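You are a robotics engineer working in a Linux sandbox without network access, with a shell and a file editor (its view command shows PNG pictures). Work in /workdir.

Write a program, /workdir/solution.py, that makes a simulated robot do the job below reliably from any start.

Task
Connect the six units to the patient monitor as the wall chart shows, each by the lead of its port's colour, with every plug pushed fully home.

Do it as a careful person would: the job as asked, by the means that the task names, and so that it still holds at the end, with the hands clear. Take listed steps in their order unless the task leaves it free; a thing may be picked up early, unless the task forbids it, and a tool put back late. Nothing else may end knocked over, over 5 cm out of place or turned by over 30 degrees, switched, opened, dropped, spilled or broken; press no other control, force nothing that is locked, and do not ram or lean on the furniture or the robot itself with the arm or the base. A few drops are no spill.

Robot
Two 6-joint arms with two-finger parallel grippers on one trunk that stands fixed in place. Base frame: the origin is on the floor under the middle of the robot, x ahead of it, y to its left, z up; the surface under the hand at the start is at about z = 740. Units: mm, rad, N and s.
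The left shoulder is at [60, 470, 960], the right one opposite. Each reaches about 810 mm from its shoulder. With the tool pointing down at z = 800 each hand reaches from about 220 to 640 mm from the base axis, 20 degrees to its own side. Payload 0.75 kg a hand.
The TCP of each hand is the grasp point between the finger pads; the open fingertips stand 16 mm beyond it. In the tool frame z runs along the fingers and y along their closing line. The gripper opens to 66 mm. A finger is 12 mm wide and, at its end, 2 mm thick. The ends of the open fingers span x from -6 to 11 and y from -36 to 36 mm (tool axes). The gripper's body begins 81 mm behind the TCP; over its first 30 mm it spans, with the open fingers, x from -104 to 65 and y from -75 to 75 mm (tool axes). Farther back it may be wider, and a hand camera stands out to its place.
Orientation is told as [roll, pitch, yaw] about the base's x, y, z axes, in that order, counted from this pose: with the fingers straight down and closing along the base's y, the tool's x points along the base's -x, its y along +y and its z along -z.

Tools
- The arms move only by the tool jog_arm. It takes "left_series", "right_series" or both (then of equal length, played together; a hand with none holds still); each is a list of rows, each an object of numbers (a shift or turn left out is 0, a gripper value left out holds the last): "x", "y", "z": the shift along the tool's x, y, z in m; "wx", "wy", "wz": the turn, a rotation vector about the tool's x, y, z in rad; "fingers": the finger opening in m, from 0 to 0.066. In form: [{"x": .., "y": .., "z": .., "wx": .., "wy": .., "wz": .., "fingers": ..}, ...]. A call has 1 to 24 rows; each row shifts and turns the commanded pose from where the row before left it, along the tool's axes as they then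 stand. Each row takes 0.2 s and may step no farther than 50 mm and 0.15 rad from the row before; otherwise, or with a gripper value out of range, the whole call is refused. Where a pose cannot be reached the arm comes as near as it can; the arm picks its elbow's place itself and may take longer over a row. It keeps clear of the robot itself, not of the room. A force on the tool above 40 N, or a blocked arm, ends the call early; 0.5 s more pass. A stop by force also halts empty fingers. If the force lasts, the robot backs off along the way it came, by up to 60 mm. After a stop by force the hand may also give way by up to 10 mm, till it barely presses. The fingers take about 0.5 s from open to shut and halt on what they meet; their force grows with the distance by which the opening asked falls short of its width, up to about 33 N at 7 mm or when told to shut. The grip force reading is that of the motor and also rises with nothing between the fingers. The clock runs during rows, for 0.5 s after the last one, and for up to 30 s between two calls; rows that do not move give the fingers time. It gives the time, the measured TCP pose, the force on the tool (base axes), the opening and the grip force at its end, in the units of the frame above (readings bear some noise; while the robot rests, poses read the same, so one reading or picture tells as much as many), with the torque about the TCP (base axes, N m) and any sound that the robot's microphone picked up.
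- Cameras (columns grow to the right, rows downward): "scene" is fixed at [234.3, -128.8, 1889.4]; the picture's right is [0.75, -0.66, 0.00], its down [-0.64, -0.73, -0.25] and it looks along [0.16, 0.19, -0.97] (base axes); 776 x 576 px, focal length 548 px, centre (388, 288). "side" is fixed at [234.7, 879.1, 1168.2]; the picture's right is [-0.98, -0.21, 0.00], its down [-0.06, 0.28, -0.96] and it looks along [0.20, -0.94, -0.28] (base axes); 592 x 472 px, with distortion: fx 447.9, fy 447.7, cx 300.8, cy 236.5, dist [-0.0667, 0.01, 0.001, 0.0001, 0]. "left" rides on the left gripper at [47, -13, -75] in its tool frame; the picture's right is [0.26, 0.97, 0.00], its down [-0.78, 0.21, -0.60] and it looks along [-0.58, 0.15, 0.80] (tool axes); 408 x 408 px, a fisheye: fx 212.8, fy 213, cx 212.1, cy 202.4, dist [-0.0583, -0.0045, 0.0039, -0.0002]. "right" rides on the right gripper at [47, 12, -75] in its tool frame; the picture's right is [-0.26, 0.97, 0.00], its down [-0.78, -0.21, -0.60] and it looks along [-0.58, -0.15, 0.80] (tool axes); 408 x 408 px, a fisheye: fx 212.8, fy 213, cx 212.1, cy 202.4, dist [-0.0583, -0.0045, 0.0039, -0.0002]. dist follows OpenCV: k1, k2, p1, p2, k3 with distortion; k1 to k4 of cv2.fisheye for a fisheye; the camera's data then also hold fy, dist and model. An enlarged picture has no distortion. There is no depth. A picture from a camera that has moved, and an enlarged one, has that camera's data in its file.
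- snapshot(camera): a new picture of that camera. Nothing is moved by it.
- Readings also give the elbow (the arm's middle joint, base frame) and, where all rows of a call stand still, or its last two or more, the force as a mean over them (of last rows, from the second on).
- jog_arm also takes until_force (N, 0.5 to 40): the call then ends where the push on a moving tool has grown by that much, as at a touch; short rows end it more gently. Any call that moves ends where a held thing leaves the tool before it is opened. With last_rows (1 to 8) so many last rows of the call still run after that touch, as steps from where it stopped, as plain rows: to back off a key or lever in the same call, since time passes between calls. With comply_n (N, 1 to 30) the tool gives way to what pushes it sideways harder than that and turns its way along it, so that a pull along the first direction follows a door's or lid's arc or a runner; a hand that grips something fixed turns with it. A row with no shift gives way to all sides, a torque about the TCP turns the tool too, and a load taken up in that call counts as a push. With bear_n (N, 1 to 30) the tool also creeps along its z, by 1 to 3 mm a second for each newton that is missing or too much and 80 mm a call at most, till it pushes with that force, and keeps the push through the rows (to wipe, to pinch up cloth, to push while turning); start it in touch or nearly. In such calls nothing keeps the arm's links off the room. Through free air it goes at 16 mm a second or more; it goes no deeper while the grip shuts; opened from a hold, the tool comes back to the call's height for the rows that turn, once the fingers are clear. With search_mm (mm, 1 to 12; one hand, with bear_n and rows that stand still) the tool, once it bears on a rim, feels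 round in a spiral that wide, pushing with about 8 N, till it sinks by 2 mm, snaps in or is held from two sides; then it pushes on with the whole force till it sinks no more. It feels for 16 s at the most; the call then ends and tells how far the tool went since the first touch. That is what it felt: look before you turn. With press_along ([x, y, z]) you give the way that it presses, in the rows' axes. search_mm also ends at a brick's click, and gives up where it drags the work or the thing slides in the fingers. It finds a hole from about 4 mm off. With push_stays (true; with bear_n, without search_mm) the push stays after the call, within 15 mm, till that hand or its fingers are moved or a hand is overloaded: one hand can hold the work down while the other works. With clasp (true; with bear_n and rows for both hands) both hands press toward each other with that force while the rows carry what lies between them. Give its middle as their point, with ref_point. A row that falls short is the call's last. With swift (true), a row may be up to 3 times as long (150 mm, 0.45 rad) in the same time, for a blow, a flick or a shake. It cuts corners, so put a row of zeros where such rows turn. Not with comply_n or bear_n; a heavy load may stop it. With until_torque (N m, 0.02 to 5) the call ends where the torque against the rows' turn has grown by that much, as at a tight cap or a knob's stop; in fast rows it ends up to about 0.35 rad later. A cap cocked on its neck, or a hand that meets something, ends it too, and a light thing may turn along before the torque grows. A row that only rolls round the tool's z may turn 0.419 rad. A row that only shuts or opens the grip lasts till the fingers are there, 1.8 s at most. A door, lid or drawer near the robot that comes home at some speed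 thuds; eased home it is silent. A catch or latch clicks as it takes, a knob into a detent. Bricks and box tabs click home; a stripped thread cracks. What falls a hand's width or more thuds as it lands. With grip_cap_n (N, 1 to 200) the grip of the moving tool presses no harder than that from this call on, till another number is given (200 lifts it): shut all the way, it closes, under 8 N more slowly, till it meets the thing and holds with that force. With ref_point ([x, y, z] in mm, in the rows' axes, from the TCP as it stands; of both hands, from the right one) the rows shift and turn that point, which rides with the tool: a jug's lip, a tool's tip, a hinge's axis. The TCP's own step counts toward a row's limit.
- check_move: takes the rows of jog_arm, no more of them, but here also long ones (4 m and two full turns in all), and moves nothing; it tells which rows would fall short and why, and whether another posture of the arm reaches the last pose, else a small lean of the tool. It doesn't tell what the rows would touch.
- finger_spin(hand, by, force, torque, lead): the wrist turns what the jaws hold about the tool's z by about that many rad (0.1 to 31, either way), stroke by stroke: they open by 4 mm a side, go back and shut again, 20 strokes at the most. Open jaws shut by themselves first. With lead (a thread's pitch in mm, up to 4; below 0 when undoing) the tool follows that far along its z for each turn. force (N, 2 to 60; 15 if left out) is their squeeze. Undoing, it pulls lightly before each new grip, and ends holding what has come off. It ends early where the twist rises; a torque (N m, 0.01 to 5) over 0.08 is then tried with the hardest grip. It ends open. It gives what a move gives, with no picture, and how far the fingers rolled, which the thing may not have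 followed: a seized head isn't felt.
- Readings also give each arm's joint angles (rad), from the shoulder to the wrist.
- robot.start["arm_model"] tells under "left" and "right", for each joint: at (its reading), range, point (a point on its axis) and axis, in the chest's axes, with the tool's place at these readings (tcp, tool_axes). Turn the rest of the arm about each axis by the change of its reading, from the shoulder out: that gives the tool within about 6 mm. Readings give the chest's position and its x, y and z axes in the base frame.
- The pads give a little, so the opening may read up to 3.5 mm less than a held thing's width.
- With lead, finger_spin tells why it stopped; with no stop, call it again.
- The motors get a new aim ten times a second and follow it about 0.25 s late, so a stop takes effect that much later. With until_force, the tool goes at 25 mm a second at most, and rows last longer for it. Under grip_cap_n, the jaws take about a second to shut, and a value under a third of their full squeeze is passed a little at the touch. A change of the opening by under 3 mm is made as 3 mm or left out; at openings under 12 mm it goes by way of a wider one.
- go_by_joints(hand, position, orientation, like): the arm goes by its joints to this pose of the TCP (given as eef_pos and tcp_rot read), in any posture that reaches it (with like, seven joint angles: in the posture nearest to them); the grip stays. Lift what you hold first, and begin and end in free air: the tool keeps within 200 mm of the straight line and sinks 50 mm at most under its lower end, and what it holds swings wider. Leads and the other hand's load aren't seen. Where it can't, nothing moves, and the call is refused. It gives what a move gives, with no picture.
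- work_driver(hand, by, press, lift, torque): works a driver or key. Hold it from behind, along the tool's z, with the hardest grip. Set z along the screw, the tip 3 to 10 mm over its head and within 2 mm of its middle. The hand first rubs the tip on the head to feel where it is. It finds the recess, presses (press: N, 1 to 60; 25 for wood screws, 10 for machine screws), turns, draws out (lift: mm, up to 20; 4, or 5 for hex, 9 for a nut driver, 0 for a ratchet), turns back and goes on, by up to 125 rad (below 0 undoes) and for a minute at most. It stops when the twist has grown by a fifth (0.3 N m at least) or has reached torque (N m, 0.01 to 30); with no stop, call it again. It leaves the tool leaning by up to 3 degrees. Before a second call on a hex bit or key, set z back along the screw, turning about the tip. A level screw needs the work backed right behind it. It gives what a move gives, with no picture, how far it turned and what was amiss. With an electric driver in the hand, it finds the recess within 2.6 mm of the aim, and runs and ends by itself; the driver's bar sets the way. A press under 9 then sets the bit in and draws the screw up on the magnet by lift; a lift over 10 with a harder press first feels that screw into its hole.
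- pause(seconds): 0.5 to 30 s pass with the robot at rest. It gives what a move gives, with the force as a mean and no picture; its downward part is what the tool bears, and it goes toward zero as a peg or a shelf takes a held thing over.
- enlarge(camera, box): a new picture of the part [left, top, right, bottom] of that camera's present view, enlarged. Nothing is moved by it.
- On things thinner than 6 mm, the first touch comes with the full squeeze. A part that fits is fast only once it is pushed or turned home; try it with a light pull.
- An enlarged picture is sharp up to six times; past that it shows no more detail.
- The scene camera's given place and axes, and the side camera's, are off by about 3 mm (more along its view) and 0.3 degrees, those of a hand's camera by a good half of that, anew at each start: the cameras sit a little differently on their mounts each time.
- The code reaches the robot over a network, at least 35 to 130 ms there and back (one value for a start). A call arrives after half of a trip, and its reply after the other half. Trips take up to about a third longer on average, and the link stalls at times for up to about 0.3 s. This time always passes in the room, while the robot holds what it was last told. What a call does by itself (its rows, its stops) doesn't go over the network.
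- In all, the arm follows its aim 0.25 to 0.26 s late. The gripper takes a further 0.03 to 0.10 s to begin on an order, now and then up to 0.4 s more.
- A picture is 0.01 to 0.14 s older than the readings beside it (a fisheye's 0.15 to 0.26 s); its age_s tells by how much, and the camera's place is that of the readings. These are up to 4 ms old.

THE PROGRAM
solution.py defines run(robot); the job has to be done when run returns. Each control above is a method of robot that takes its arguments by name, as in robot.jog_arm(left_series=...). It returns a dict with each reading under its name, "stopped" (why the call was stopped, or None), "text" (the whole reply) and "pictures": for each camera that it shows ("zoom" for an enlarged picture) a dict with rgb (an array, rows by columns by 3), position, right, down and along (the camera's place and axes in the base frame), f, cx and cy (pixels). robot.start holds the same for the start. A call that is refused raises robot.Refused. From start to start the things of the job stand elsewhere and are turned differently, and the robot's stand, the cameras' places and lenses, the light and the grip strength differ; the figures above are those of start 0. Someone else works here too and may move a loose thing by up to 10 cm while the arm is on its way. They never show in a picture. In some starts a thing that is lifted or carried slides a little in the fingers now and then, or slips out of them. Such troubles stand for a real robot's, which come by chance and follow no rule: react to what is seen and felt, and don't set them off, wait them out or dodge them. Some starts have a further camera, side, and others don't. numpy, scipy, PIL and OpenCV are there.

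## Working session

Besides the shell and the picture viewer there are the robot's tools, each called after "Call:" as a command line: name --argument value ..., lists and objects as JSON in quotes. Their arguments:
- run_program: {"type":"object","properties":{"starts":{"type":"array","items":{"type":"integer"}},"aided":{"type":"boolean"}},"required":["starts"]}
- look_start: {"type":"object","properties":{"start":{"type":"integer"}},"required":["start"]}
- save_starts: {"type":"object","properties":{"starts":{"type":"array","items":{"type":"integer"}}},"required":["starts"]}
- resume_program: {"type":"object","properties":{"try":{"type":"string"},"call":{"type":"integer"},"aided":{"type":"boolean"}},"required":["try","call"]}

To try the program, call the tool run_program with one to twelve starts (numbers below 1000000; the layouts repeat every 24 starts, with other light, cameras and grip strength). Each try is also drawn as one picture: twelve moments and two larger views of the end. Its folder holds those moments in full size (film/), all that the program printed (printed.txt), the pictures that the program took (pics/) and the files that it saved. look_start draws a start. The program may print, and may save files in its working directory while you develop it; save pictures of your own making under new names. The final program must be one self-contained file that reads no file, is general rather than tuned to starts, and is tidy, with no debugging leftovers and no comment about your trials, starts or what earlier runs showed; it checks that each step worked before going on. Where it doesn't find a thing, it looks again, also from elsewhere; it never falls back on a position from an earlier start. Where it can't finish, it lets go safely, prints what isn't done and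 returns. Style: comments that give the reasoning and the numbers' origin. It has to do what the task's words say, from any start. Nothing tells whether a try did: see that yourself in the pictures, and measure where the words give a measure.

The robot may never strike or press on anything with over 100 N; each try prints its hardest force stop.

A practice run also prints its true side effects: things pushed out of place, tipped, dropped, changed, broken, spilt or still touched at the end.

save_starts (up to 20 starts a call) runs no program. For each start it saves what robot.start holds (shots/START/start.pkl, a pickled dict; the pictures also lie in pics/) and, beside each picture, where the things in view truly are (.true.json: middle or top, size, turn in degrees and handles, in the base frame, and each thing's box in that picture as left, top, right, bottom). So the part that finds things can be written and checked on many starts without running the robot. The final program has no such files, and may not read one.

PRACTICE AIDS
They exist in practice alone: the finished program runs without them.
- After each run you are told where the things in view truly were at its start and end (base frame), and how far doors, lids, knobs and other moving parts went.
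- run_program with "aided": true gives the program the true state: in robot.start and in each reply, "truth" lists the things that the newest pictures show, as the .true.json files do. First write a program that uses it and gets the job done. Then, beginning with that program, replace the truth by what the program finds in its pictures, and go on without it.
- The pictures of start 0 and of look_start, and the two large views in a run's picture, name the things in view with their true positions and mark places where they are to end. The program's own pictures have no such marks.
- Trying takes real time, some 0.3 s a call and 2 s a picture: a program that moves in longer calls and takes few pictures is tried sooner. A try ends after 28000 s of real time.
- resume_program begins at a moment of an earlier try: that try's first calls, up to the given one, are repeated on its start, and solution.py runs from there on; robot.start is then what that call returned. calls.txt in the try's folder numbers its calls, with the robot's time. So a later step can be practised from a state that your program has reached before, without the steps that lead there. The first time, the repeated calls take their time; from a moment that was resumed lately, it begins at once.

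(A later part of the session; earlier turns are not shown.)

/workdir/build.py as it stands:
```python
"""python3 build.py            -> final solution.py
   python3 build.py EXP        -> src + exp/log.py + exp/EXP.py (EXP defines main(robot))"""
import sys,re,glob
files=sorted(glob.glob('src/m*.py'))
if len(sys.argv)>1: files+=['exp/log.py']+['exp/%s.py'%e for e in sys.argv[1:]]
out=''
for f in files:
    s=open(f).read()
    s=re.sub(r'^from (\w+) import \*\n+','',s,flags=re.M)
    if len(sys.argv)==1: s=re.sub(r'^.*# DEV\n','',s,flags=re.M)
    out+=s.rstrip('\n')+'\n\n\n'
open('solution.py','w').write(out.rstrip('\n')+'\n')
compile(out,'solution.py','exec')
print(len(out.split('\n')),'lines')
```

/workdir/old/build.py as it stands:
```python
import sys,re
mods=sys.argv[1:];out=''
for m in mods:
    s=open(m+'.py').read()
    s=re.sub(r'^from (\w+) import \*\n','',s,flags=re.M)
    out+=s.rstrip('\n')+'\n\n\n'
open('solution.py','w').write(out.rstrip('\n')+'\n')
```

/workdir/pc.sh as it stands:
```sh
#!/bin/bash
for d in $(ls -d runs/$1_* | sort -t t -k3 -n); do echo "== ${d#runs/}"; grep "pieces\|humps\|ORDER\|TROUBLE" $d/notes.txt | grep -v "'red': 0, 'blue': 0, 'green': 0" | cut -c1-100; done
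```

View /workdir/v/a.png

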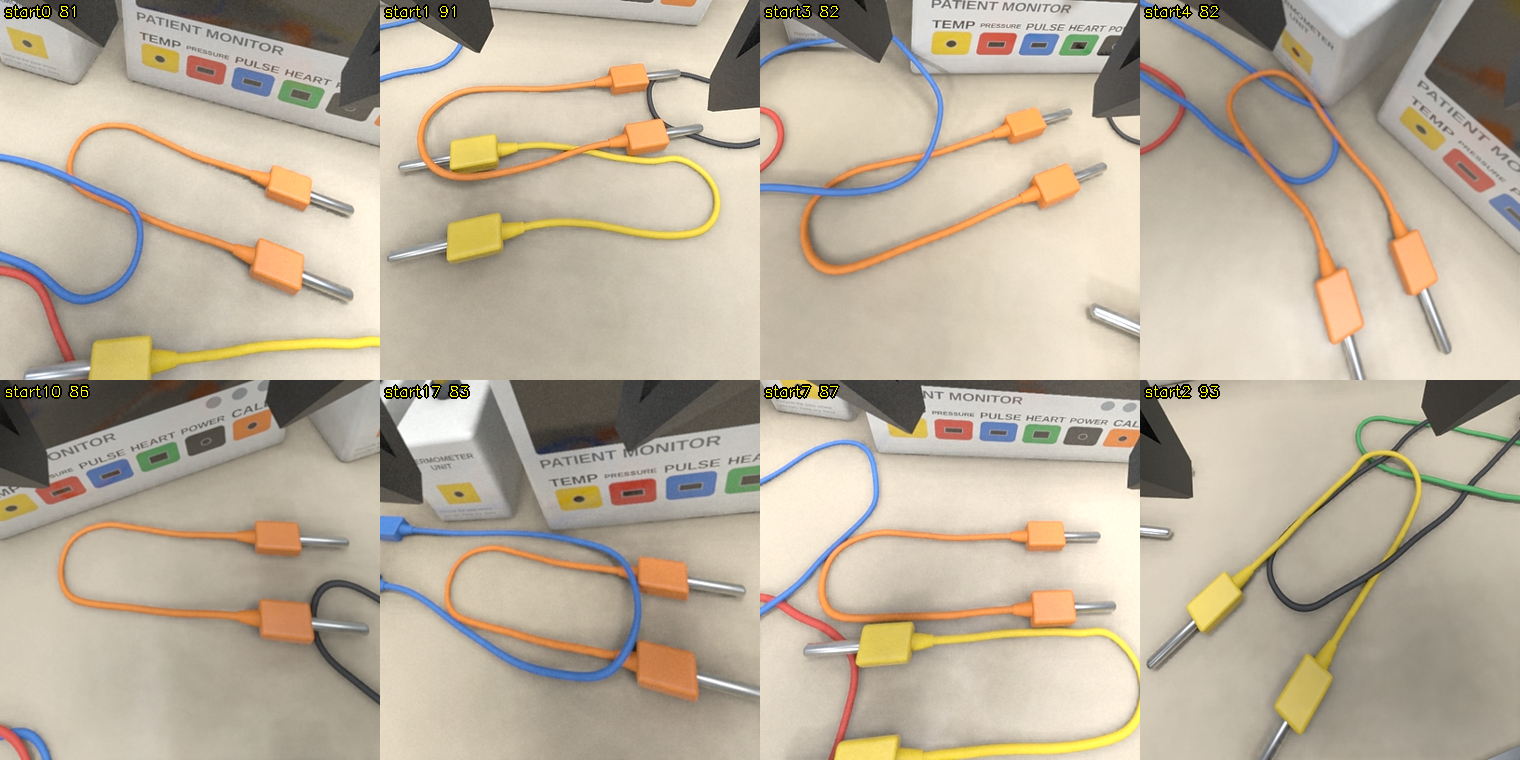

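Call:
run_program --starts '[11,12,13,14,15,16,18,19,20,21,22,23]'

```text
start 11: the program ran to its end; ended at 210 s after 97 calls; force stops 0; side effects: none; picture: runs/052_start11/film.png
truly, at the start (base frame, mm): red lead middle [215.0, 163.0, 743.0]; red plug middle [211.0, 305.0, 747.0], turned -7.0 degrees; red plug middle [256.0, 299.0, 747.0], turned -7.0 degrees; blue lead middle [337.0, 207.0, 743.0]; blue plug middle [339.0, 335.0, 747.0], turned -11.0 degrees; blue plug middle [384.0, 325.0, 747.0], turned -11.0 degrees; yellow lead middle [282.0, -100.0, 743.0]; yellow plug middle [280.0, 3.0, 747.0], turned -11.0 degrees; yellow plug middle [325.0, -6.0, 747.0], turned -11.0 degrees; orange lead middle [345.0, -43.0, 743.0]; orange plug middle [381.0, -140.0, 747.0], turned -146.0 degrees; orange plug middle [419.0, -114.0, 747.0], turned -146.0 degrees; green lead middle [413.0, -430.0, 743.0]; green plug middle [453.0, -536.0, 747.0], turned -173.0 degrees; green plug middle [499.0, -530.0, 747.0], turned -173.0 degrees; black lead middle [430.0, -269.0, 743.0]
truly, at the end (base frame, mm): red lead middle [215.0, 163.0, 743.0]; red plug middle [211.0, 305.0, 747.0], turned -7.0 degrees; red plug middle [256.0, 299.0, 747.0], turned -7.0 degrees; blue lead middle [337.0, 207.0, 743.0]; blue plug middle [339.0, 335.0, 747.0], turned -11.0 degrees; blue plug middle [384.0, 325.0, 747.0], turned -11.0 degrees; yellow lead middle [282.0, -100.0, 743.0]; yellow plug middle [280.0, 3.0, 747.0], turned -11.0 degrees; yellow plug middle [325.0, -6.0, 747.0], turned -11.0 degrees; orange lead middle [345.0, -43.0, 743.0]; orange plug middle [381.0, -140.0, 747.0], turned -146.0 degrees; orange plug middle [419.0, -114.0,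 747.0], turned -146.0 degrees; green lead middle [413.0, -430.0, 743.0]; green plug middle [453.0, -536.0, 747.0], turned -173.0 degrees; green plug middle [499.0, -530.0, 747.0], turned -173.0 degrees; black lead middle [430.0, -269.0, 743.0]
calls 97 real 323 s, in calls 229 s

start 12: the program ran to its end; ended at 179 s after 91 calls; force stops 0; side effects: none; picture: runs/052_start12/film.png
truly, at the start (base frame, mm): red lead middle [301.0, 169.0, 744.0]; red plug middle [221.0, 284.0, 747.0], turned 23.0 degrees; red plug middle [262.0, 308.0, 747.0], turned 20.0 degrees; blue lead middle [299.0, 164.0, 745.0]; blue plug middle [322.0, 290.0, 747.0], turned -26.0 degrees; blue plug middle [368.0, 272.0, 747.0], turned -19.0 degrees; yellow lead middle [300.0, -73.0, 743.0]; yellow plug middle [254.0, 19.0, 747.0], turned 14.0 degrees; yellow plug middle [299.0, 30.0, 747.0], turned 14.0 degrees; orange lead middle [396.0, 113.0, 743.0]; orange plug middle [399.0, 9.0, 747.0], turned -166.0 degrees; orange plug middle [443.0, 21.0, 747.0], turned -166.0 degrees; green lead middle [366.0, -235.0, 743.0]; green plug middle [342.0, -363.0, 747.0], turned 180.0 degrees; green plug middle [388.0, -363.0, 747.0], turned 180.0 degrees; black lead middle [465.0, -164.0, 743.0]
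truly, at the end (base frame, mm): red lead middle [301.0, 169.0, 744.0]; red plug middle [221.0, 284.0, 747.0], turned 23.0 degrees; red plug middle [262.0, 308.0, 747.0], turned 20.0 degrees; blue lead middle [299.0, 164.0, 745.0]; blue plug middle [322.0, 290.0, 747.0], turned -26.0 degrees; blue plug middle [368.0, 272.0, 747.0], turned -19.0 degrees; yellow lead middle [300.0, -73.0, 743.0]; yellow plug middle [254.0, 19.0, 747.0], turned 14.0 degrees; yellow plug middle [299.0, 30.0, 747.0], turned 14.0 degrees; orange lead middle [396.0, 113.0, 743.0]; orange plug middle [399.0, 9.0, 747.0], turned -166.0 degrees; orange plug middle [443.0, 21.0, 747.0], turned -166.0 degrees; green lead middle [366.0, -235.0, 743.0]; green plug middle [342.0, -363.0, 747.0], turned 180.0 degrees; green plug middle [388.0, -363.0, 747.0], turned 180.0 degrees; black lead middle [465.0, -164.0, 743.0]
calls 91 real 310 s, in calls 208 s

start 13: the program ran to its end; ended at 174 s after 87 calls; force stops 0; side effects: none; picture: runs/052_start13/film.png
truly, at the start (base frame, mm): red lead middle [262.0, 114.0, 743.0]; red plug middle [263.0, 257.0, 747.0], turned -10.0 degrees; red plug middle [308.0, 249.0, 747.0], turned -10.0 degrees; blue lead middle [333.0, 199.0, 743.0]; blue plug middle [344.0, 330.0, 747.0], turned -25.0 degrees; blue plug middle [385.0, 311.0, 747.0], turned -25.0 degrees; yellow lead middle [298.0, -143.0, 743.0]; yellow plug middle [288.0, -40.0, 747.0], turned -7.0 degrees; yellow plug middle [334.0, -45.0, 747.0], turned -7.0 degrees; orange lead middle [454.0, 38.0, 743.0]; orange plug middle [420.0, -60.0, 747.0], turned 174.0 degrees; orange plug middle [466.0, -64.0, 747.0], turned 174.0 degrees; green lead middle [555.0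, -368.0, 795.0]; green plug middle [484.0, -443.0, 747.0], turned 154.0 degrees; green plug middle [526.0, -464.0, 747.0], turned 154.0 degrees; black lead middle [412.0, -230.0, 743.0]
truly, at the end (base frame, mm): red lead middle [262.0, 114.0, 743.0]; red plug middle [263.0, 257.0, 747.0], turned -10.0 degrees; red plug middle [308.0, 249.0, 747.0], turned -10.0 degrees; blue lead middle [333.0, 199.0, 743.0]; blue plug middle [344.0, 330.0, 747.0], turned -25.0 degrees; blue plug middle [385.0, 311.0, 747.0], turned -25.0 degrees; yellow lead middle [298.0, -143.0, 743.0]; yellow plug middle [288.0, -40.0, 747.0], turned -7.0 degrees; yellow plug middle [334.0, -45.0, 747.0], turned -7.0 degrees; orange lead middle [454.0, 38.0, 743.0]; orange plug middle [420.0, -60.0, 747.0], turned 174.0 degrees; orange plug middle [466.0, -64.0, 747.0], turned 174.0 degrees; green lead middle [555.0, -368.0, 795.0]; green plug middle [484.0, -443.0, 747.0], turned 154.0 degrees; green plug middle [526.0, -464.0, 747.0], turned 154.0 degrees; black lead middle [412.0, -230.0, 743.0]
calls 87 real 303 s, in calls 197 s

start 14: the program ran to its end; ended at 195 s after 96 calls; force stops 0; side effects: none; picture: runs/052_start14/film.png
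truly, at the start (base frame, mm): red lead middle [248.0, 255.0, 743.0]; red plug middle [248.0, 398.0, 747.0], turned -9.0 degrees; red plug middle [294.0, 390.0, 747.0], turned -9.0 degrees; blue lead middle [449.0, 233.0, 743.0]; blue plug middle [384.0, 343.0, 747.0], turned 20.0 degrees; blue plug middle [427.0, 359.0, 747.0], turned 20.0 degrees; yellow lead middle [333.0, -136.0, 744.0]; yellow plug middle [318.0, -28.0, 747.0], turned -5.0 degrees; yellow plug middle [384.0, -47.0, 747.0], turned -12.0 degrees; orange lead middle [430.0, -3.0, 743.0]; orange plug middle [438.0, -106.0, 747.0], turned -162.0 degrees; orange plug middle [482.0, -92.0, 747.0], turned -162.0 degrees; green lead middle [351.0, -186.0, 745.0]; green plug middle [362.0, -308.0, 747.0], turned -153.0 degrees; green plug middle [403.0, -310.0, 747.0], turned -171.0 degrees; black lead middle [444.0, -237.0, 745.0]
truly, at the end (base frame, mm): red lead middle [248.0, 255.0, 743.0]; red plug middle [248.0, 398.0, 747.0], turned -9.0 degrees; red plug middle [294.0, 390.0, 747.0], turned -9.0 degrees; blue lead middle [449.0, 233.0, 743.0]; blue plug middle [384.0, 343.0, 747.0], turned 20.0 degrees; blue plug middle [427.0, 359.0, 747.0], turned 20.0 degrees; yellow lead middle [333.0, -136.0, 744.0]; yellow plug middle [318.0, -28.0, 747.0], turned -5.0 degrees; yellow plug middle [384.0, -47.0, 747.0], turned -12.0 degrees; orange lead middle [430.0, -3.0, 743.0]; orange plug middle [438.0, -106.0, 747.0], turned -162.0 degrees; orange plug middle [482.0, -92.0, 747.0], turned -162.0 degrees; green lead middle [351.0, -186.0, 745.0]; green plug middle [362.0, -308.0, 747.0], turned -153.0 degrees; green plug middle [403.0, -310.0, 747.0], turned -171.0 degrees; black lead middle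 [444.0, -237.0, 745.0]
calls 96 real 348 s, in calls 217 s

start 15: the program ran to its end; ended at 186 s after 96 calls; force stops 0; side effects: none; picture: runs/052_start15/film.png
truly, at the start (base frame, mm): red lead middle [574.0, 432.0, 799.0]; red plug middle [519.0, 521.0, 747.0], turned 25.0 degrees; red plug middle [561.0, 540.0, 747.0], turned 25.0 degrees; blue lead middle [414.0, 326.0, 743.0]; blue plug middle [472.0, 440.0, 747.0], turned -37.0 degrees; blue plug middle [509.0, 412.0, 747.0], turned -37.0 degrees; yellow lead middle [345.0, 39.0, 743.0]; yellow plug middle [347.0, 142.0, 747.0], turned -14.0 degrees; yellow plug middle [392.0, 131.0, 747.0], turned -14.0 degrees; orange lead middle [424.0, 61.0, 743.0]; orange plug middle [389.0, -36.0, 747.0], turned 173.0 degrees; orange plug middle [435.0, -42.0, 747.0], turned 173.0 degrees; green lead middle [329.0, -103.0, 743.0]; green plug middle [297.0, -215.0, 747.0], turned 163.0 degrees; green plug middle [341.0, -229.0, 747.0], turned 163.0 degrees; black lead middle [398.0, -203.0, 743.0]
truly, at the end (base frame, mm): red lead middle [574.0, 432.0, 799.0]; red plug middle [519.0, 521.0, 747.0], turned 25.0 degrees; red plug middle [561.0, 540.0, 747.0], turned 25.0 degrees; blue lead middle [414.0, 326.0, 743.0]; blue plug middle [472.0, 440.0, 747.0], turned -37.0 degrees; blue plug middle [509.0, 412.0, 747.0], turned -37.0 degrees; yellow lead middle [345.0, 39.0, 743.0]; yellow plug middle [347.0, 142.0, 747.0], turned -14.0 degrees; yellow plug middle [392.0, 131.0, 747.0], turned -14.0 degrees; orange lead middle [424.0, 61.0, 743.0]; orange plug middle [389.0, -36.0, 747.0], turned 173.0 degrees; orange plug middle [435.0, -42.0, 747.0], turned 173.0 degrees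; green lead middle [329.0, -103.0, 743.0]; green plug middle [297.0, -215.0, 747.0], turned 163.0 degrees; green plug middle [341.0, -229.0, 747.0], turned 163.0 degrees; black lead middle [398.0, -203.0, 743.0]
calls 96 real 284 s, in calls 206 s

start 16: the program ran to its end; ended at 207 s after 99 calls; force stops 0; side effects: none; picture: runs/052_start16/film.png
truly, at the start (base frame, mm): red lead middle [261.0, 370.0, 743.0]; red plug middle [286.0, 511.0, 747.0], turned -19.0 degrees; red plug middle [329.0, 496.0, 747.0], turned -19.0 degrees; blue lead middle [351.0, 235.0, 743.0]; blue plug middle [312.0, 331.0, 747.0], turned 39.0 degrees; blue plug middle [348.0, 360.0, 747.0], turned 39.0 degrees; yellow lead middle [320.0, -68.0, 743.0]; yellow plug middle [266.0, 20.0, 747.0], turned 20.0 degrees; yellow plug middle [309.0, 35.0, 747.0], turned 20.0 degrees; orange lead middle [402.0, 103.0, 743.0]; orange plug middle [396.0, 0.0, 747.0], turned -170.0 degrees; orange plug middle [442.0, 8.0, 747.0], turned -170.0 degrees; green lead middle [245.0, -114.0, 743.0]; green plug middle [275.0, -240.0, 747.0], turned -156.0 degrees; green plug middle [317.0, -222.0, 747.0], turned -156.0 degrees; black lead middle [386.0, -231.0, 743.0]
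truly, at the end (base frame, mm): red lead middle [261.0, 370.0, 743.0]; red plug middle [286.0, 511.0, 747.0], turned -19.0 degrees; red plug middle [329.0, 496.0, 747.0], turned -19.0 degrees; blue lead middle [351.0, 235.0, 743.0]; blue plug middle [312.0, 331.0, 747.0], turned 39.0 degrees; blue plug middle [348.0, 360.0, 747.0], turned 39.0 degrees; yellow lead middle [320.0, -68.0, 743.0]; yellow plug middle [266.0, 20.0, 747.0], turned 20.0 degrees; yellow plug middle [309.0, 35.0, 747.0], turned 20.0 degrees; orange lead middle [402.0, 103.0, 743.0]; orange plug middle [396.0, 0.0, 747.0], turned -170.0 degrees; orange plug middle [442.0, 8.0, 747.0], turned -170.0 degrees; green lead middle [245.0, -114.0, 743.0]; green plug middle [275.0, -240.0, 747.0], turned -156.0 degrees; green plug middle [317.0, -222.0, 747.0], turned -156.0 degrees; black lead middle [386.0, -231.0, 743.0]
calls 99 real 316 s, in calls 230 s

start 18: the program ran to its end; ended at 177 s after 86 calls; force stops 0; side effects: none; picture: runs/052_start18/film.png
truly, at the start (base frame, mm): red lead middle [330.0, 374.0, 743.0]; red plug middle [329.0, 516.0, 747.0], turned -9.0 degrees; red plug middle [375.0, 509.0, 747.0], turned -9.0 degrees; blue lead middle [417.0, 267.0, 743.0]; blue plug middle [388.0, 387.0, 747.0], turned 13.0 degrees; blue plug middle [432.0, 397.0, 747.0], turned 13.0 degrees; yellow lead middle [352.0, -27.0, 743.0]; yellow plug middle [298.0, 61.0, 747.0], turned 19.0 degrees; yellow plug middle [342.0, 76.0, 747.0], turned 19.0 degrees; orange lead middle [453.0, 201.0, 777.0]; orange plug middle [403.0, 143.0, 747.0], turned 155.0 degrees; orange plug middle [445.0, 124.0, 747.0], turned 155.0 degrees; green lead middle [391.0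, -121.0, 743.0]; green plug middle [308.0, -221.0, 747.0], turned 151.0 degrees; green plug middle [348.0, -244.0, 747.0], turned 151.0 degrees; black lead middle [488.0, -206.0, 743.0]
truly, at the end (base frame, mm): red lead middle [330.0, 374.0, 743.0]; red plug middle [329.0, 516.0, 747.0], turned -9.0 degrees; red plug middle [375.0, 509.0, 747.0], turned -9.0 degrees; blue lead middle [417.0, 267.0, 743.0]; blue plug middle [388.0, 387.0, 747.0], turned 13.0 degrees; blue plug middle [432.0, 397.0, 747.0], turned 13.0 degrees; yellow lead middle [352.0, -27.0, 743.0]; yellow plug middle [298.0, 61.0, 747.0], turned 19.0 degrees; yellow plug middle [342.0, 76.0, 747.0], turned 19.0 degrees; orange lead middle [453.0, 201.0, 777.0]; orange plug middle [403.0, 143.0, 747.0], turned 155.0 degrees; orange plug middle [445.0, 124.0, 747.0], turned 155.0 degrees; green lead middle [391.0, -121.0, 743.0]; green plug middle [308.0, -221.0, 747.0], turned 151.0 degrees; green plug middle [348.0, -244.0, 747.0], turned 151.0 degrees; black lead middle [488.0, -206.0, 743.0]
calls 86 real 309 s, in calls 201 s

start 19: the program ran to its end; ended at 183 s after 94 calls; force stops 0; side effects: none; picture: runs/052_start19/film.png
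truly, at the start (base frame, mm): red lead middle [396.0, 439.0, 743.0]; red plug middle [367.0, 579.0, 747.0], turned 2.0 degrees; red plug middle [413.0, 581.0, 747.0], turned 2.0 degrees; blue lead middle [409.0, 279.0, 744.0]; blue plug middle [391.0, 405.0, 747.0], turned -2.0 degrees; blue plug middle [437.0, 404.0, 747.0], turned -2.0 degrees; yellow lead middle [330.0, 43.0, 743.0]; yellow plug middle [304.0, 143.0, 747.0], turned 2.0 degrees; yellow plug middle [350.0, 144.0, 747.0], turned 2.0 degrees; orange lead middle [468.0, 239.0, 743.0]; orange plug middle [427.0, 144.0, 747.0], turned 170.0 degrees; orange plug middle [473.0, 136.0, 747.0], turned 170.0 degrees; green lead middle [294.0, -182.0, 743.0]; green plug middle [313.0, -311.0, 747.0], turned -161.0 degrees; green plug middle [357.0, -296.0, 747.0], turned -161.0 degrees; black lead middle [414.0, -52.0, 743.0]
truly, at the end (base frame, mm): red lead middle [396.0, 439.0, 743.0]; red plug middle [367.0, 579.0, 747.0], turned 2.0 degrees; red plug middle [413.0, 581.0, 747.0], turned 2.0 degrees; blue lead middle [409.0, 279.0, 744.0]; blue plug middle [391.0, 405.0, 747.0], turned -2.0 degrees; blue plug middle [437.0, 404.0, 747.0], turned -2.0 degrees; yellow lead middle [330.0, 43.0, 743.0]; yellow plug middle [304.0, 143.0, 747.0], turned 2.0 degrees; yellow plug middle [350.0, 144.0, 747.0], turned 2.0 degrees; orange lead middle [468.0, 239.0, 743.0]; orange plug middle [427.0, 144.0, 747.0], turned 170.0 degrees; orange plug middle [473.0, 136.0, 747.0], turned 170.0 degrees; green lead middle [294.0, -182.0, 743.0]; green plug middle [313.0, -311.0, 747.0], turned -161.0 degrees; green plug middle [357.0, -296.0, 747.0], turned -161.0 degrees; black lead middle [414.0, -52.0, 743.0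]
calls 94 real 290 s, in calls 207 s

start 20: the program ran to its end; ended at 200 s after 96 calls; force stops 0; side effects: none; picture: runs/052_start20/film.png
truly, at the start (base frame, mm): red lead middle [438.0, 262.0, 743.0]; red plug middle [485.0, 393.0, 747.0], turned -22.0 degrees; red plug middle [528.0, 376.0, 747.0], turned -22.0 degrees; blue lead middle [443.0, 147.0, 743.0]; blue plug middle [485.0, 267.0, 747.0], turned -30.0 degrees; blue plug middle [525.0, 244.0, 747.0], turned -30.0 degrees; yellow lead middle [293.0, -103.0, 743.0]; yellow plug middle [284.0, 0.0, 747.0], turned -8.0 degrees; yellow plug middle [330.0, -7.0, 747.0], turned -8.0 degrees; orange lead middle [450.0, -28.0, 743.0]; orange plug middle [370.0, -93.0, 747.0], turned 143.0 degrees; orange plug middle [407.0, -121.0, 747.0], turned 143.0 degrees; green lead middle [285.0, -420.0, 743.0]; green plug middle [292.0, -535.0, 747.0], turned 172.0 degrees; green plug middle [338.0, -541.0, 747.0], turned 172.0 degrees; black lead middle [391.0, -277.0, 743.0]
truly, at the end (base frame, mm): red lead middle [438.0, 262.0, 743.0]; red plug middle [485.0, 393.0, 747.0], turned -22.0 degrees; red plug middle [528.0, 376.0, 747.0], turned -22.0 degrees; blue lead middle [443.0, 147.0, 743.0]; blue plug middle [485.0, 267.0, 747.0], turned -30.0 degrees; blue plug middle [525.0, 244.0, 747.0], turned -30.0 degrees; yellow lead middle [293.0, -103.0, 743.0]; yellow plug middle [284.0, 0.0, 747.0], turned -8.0 degrees; yellow plug middle [330.0, -7.0, 747.0], turned -8.0 degrees; orange lead middle [450.0, -28.0, 743.0]; orange plug middle [370.0, -93.0, 747.0], turned 143.0 degrees; orange plug middle [407.0, -121.0, 747.0], turned 143.0 degrees; green lead middle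 [285.0, -420.0, 743.0]; green plug middle [292.0, -535.0, 747.0], turned 172.0 degrees; green plug middle [338.0, -541.0, 747.0], turned 172.0 degrees; black lead middle [391.0, -277.0, 743.0]
calls 96 real 347 s, in calls 223 s

start 21: the program ran to its end; ended at 193 s after 93 calls; force stops 0; side effects: none; picture: runs/052_start21/film.png
truly, at the start (base frame, mm): red lead middle [315.0, 138.0, 743.0]; red plug middle [247.0, 263.0, 747.0], turned 5.0 degrees; red plug middle [292.0, 267.0, 747.0], turned 5.0 degrees; blue lead middle [398.0, 162.0, 743.0]; blue plug middle [374.0, 288.0, 747.0], turned 1.0 degrees; blue plug middle [420.0, 288.0, 747.0], turned 1.0 degrees; yellow lead middle [319.0, -65.0, 743.0]; yellow plug middle [302.0, 37.0, 747.0], turned -3.0 degrees; yellow plug middle [348.0, 34.0, 747.0], turned -3.0 degrees; orange lead middle [412.0, 33.0, 745.0]; orange plug middle [416.0, -70.0, 747.0], turned -165.0 degrees; orange plug middle [460.0, -58.0, 747.0], turned -165.0 degrees; green lead middle [327.0, -304.0, 743.0]; green plug middle [361.0, -429.0, 747.0], turned -154.0 degrees; green plug middle [403.0, -409.0, 747.0], turned -154.0 degrees; black lead middle [464.0, -168.0, 743.0]
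truly, at the end (base frame, mm): red lead middle [315.0, 138.0, 743.0]; red plug middle [247.0, 263.0, 747.0], turned 5.0 degrees; red plug middle [292.0, 267.0, 747.0], turned 5.0 degrees; blue lead middle [398.0, 162.0, 743.0]; blue plug middle [374.0, 288.0, 747.0], turned 1.0 degrees; blue plug middle [420.0, 288.0, 747.0], turned 1.0 degrees; yellow lead middle [319.0, -65.0, 743.0]; yellow plug middle [302.0, 37.0, 747.0], turned -3.0 degrees; yellow plug middle [348.0, 34.0, 747.0], turned -3.0 degrees; orange lead middle [412.0, 33.0, 745.0]; orange plug middle [416.0, -70.0, 747.0], turned -165.0 degrees; orange plug middle [460.0, -58.0, 747.0], turned -165.0 degrees; green lead middle [327.0, -304.0, 743.0]; green plug middle [361.0, -429.0, 747.0], turned -154.0 degrees; green plug middle [403.0, -409.0, 747.0], turned -154.0 degrees; black lead middle [464.0, -168.0, 743.0]
calls 93 real 341 s, in calls 216 s

start 22: the program ran to its end; ended at 189 s after 92 calls; force stops 0; side effects: none; picture: runs/052_start22/film.png
truly, at the start (base frame, mm): red lead middle [357.0, 277.0, 744.0]; red plug middle [253.0, 376.0, 747.0], turned 37.0 degrees; red plug middle [290.0, 401.0, 747.0], turned 33.0 degrees; blue lead middle [368.0, 415.0, 743.0]; blue plug middle [319.0, 533.0, 747.0], turned 12.0 degrees; blue plug middle [364.0, 543.0, 747.0], turned 12.0 degrees; yellow lead middle [326.0, 105.0, 743.0]; yellow plug middle [317.0, 208.0, 747.0], turned -8.0 degrees; yellow plug middle [363.0, 201.0, 747.0], turned -8.0 degrees; orange lead middle [399.0, 263.0, 743.0]; orange plug middle [430.0, 166.0, 747.0], turned -149.0 degrees; orange plug middle [471.0, 188.0, 747.0], turned -148.0 degrees; green lead middle [375.0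, -14.0, 743.0]; green plug middle [357.0, -142.0, 747.0], turned -178.0 degrees; green plug middle [403.0, -140.0, 747.0], turned -178.0 degrees; black lead middle [437.0, -123.0, 743.0]
truly, at the end (base frame, mm): red lead middle [357.0, 277.0, 744.0]; red plug middle [253.0, 376.0, 747.0], turned 37.0 degrees; red plug middle [290.0, 401.0, 747.0], turned 33.0 degrees; blue lead middle [368.0, 415.0, 743.0]; blue plug middle [319.0, 533.0, 747.0], turned 12.0 degrees; blue plug middle [364.0, 543.0, 747.0], turned 12.0 degrees; yellow lead middle [326.0, 105.0, 743.0]; yellow plug middle [317.0, 208.0, 747.0], turned -8.0 degrees; yellow plug middle [363.0, 201.0, 747.0], turned -8.0 degrees; orange lead middle [399.0, 263.0, 743.0]; orange plug middle [430.0, 166.0, 747.0], turned -149.0 degrees; orange plug middle [471.0, 188.0, 747.0], turned -148.0 degrees; green lead middle [375.0, -14.0, 743.0]; green plug middle [357.0, -142.0, 747.0], turned -178.0 degrees; green plug middle [403.0, -140.0, 747.0], turned -178.0 degrees; black lead middle [437.0, -123.0, 743.0]
calls 92 real 323 s, in calls 208 s

start 23: the program ran to its end; ended at 179 s after 93 calls; force stops 0; side effects: none; picture: runs/052_start23/film.png
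truly, at the start (base frame, mm): red lead middle [373.0, 430.0, 747.0]; red plug middle [309.0, 555.0, 747.0], turned 13.0 degrees; red plug middle [354.0, 565.0, 747.0], turned 13.0 degrees; blue lead middle [335.0, 361.0, 743.0]; blue plug middle [279.0, 476.0, 747.0], turned 16.0 degrees; blue plug middle [323.0, 489.0, 747.0], turned 16.0 degrees; yellow lead middle [325.0, 4.0, 743.0]; yellow plug middle [285.0, 99.0, 747.0], turned 10.0 degrees; yellow plug middle [330.0, 107.0, 747.0], turned 10.0 degrees; orange lead middle [335.0, 205.0, 743.0]; orange plug middle [392.0, 119.0, 747.0], turned -133.0 degrees; orange plug middle [424.0, 153.0, 747.0], turned -133.0 degrees; green lead middle [349.0, -180.0, 743.0]; green plug middle [381.0, -305.0, 747.0], turned -155.0 degrees; green plug middle [423.0, -286.0, 747.0], turned -155.0 degrees; black lead middle [473.0, -95.0, 743.0]
truly, at the end (base frame, mm): red lead middle [373.0, 430.0, 747.0]; red plug middle [309.0, 555.0, 747.0], turned 13.0 degrees; red plug middle [354.0, 565.0, 747.0], turned 13.0 degrees; blue lead middle [335.0, 361.0, 743.0]; blue plug middle [279.0, 476.0, 747.0], turned 16.0 degrees; blue plug middle [323.0, 489.0, 747.0], turned 16.0 degrees; yellow lead middle [325.0, 4.0, 743.0]; yellow plug middle [285.0, 99.0, 747.0], turned 10.0 degrees; yellow plug middle [330.0, 107.0, 747.0], turned 10.0 degrees; orange lead middle [335.0, 205.0, 743.0]; orange plug middle [392.0, 119.0, 747.0], turned -133.0 degrees; orange plug middle [424.0, 153.0, 747.0], turned -133.0 degrees; green lead middle [349.0, -180.0, 743.0]; green plug middle [381.0, -305.0, 747.0], turned -155.0 degrees; green plug middle [423.0, -286.0, 747.0], turned -155.0 degrees; black lead middle [473.0, -95.0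, 743.0]
calls 93 real 300 s, in calls 208 s
```

```bash
cd /workdir && python3 build.py common e11; ./pc.sh 052 | grep -v "0, 0, 0\] False"
```

```text
2653 lines
== 052_start11
89 pieces orange [2746, 2246, 593, 0] False []
97 ORDER ('yellow', 'orange', 'blue', 'red', 'black', 'green')
== 052_start12
91 ORDER ('orange', 'yellow', 'blue', 'red', 'black', 'green')
== 052_start13
78 pieces orange [6192, 1464, 52, 44] False []
87 ORDER ('orange', 'yellow', 'black', 'green', 'blue', 'red')
== 052_start14
82 pieces yellow [3736, 2141, 0, 0] True []
96 ORDER ('yellow', 'orange', 'blue', 'red', 'black', 'green')
== 052_start15
87 pieces orange [5645, 0, 0] False []
96 ORDER ('yellow', 'orange', 'green', 'black', 'blue', 'red')
== 052_start16
90 pieces orange [5590, 117, 0, 0] False []
99 ORDER ('orange', 'yellow', 'black', 'green', 'blue', 'red')
== 052_start18
82 humps yellow {'red': 4, 'blue': 0, 'green': 0}
86 ORDER ('orange', 'yellow', 'black', 'green', 'blue', 'red')
== 052_start19
94 ORDER ('orange', 'yellow', 'black', 'green', 'blue', 'red')
== 052_start20
96 ORDER ('orange', 'yellow', 'blue', 'red', 'black', 'green')
== 052_start21
93 ORDER ('orange', 'yellow', 'blue', 'red', 'black', 'green')
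== 052_start22
84 pieces orange [3072, 2766, 0, 0] True []
92 ORDER ('orange', 'yellow', 'green', 'black', 'blue', 'red')
== 052_start23
93 ORDER ('orange', 'yellow', 'black', 'green', 'red', 'blue')
```

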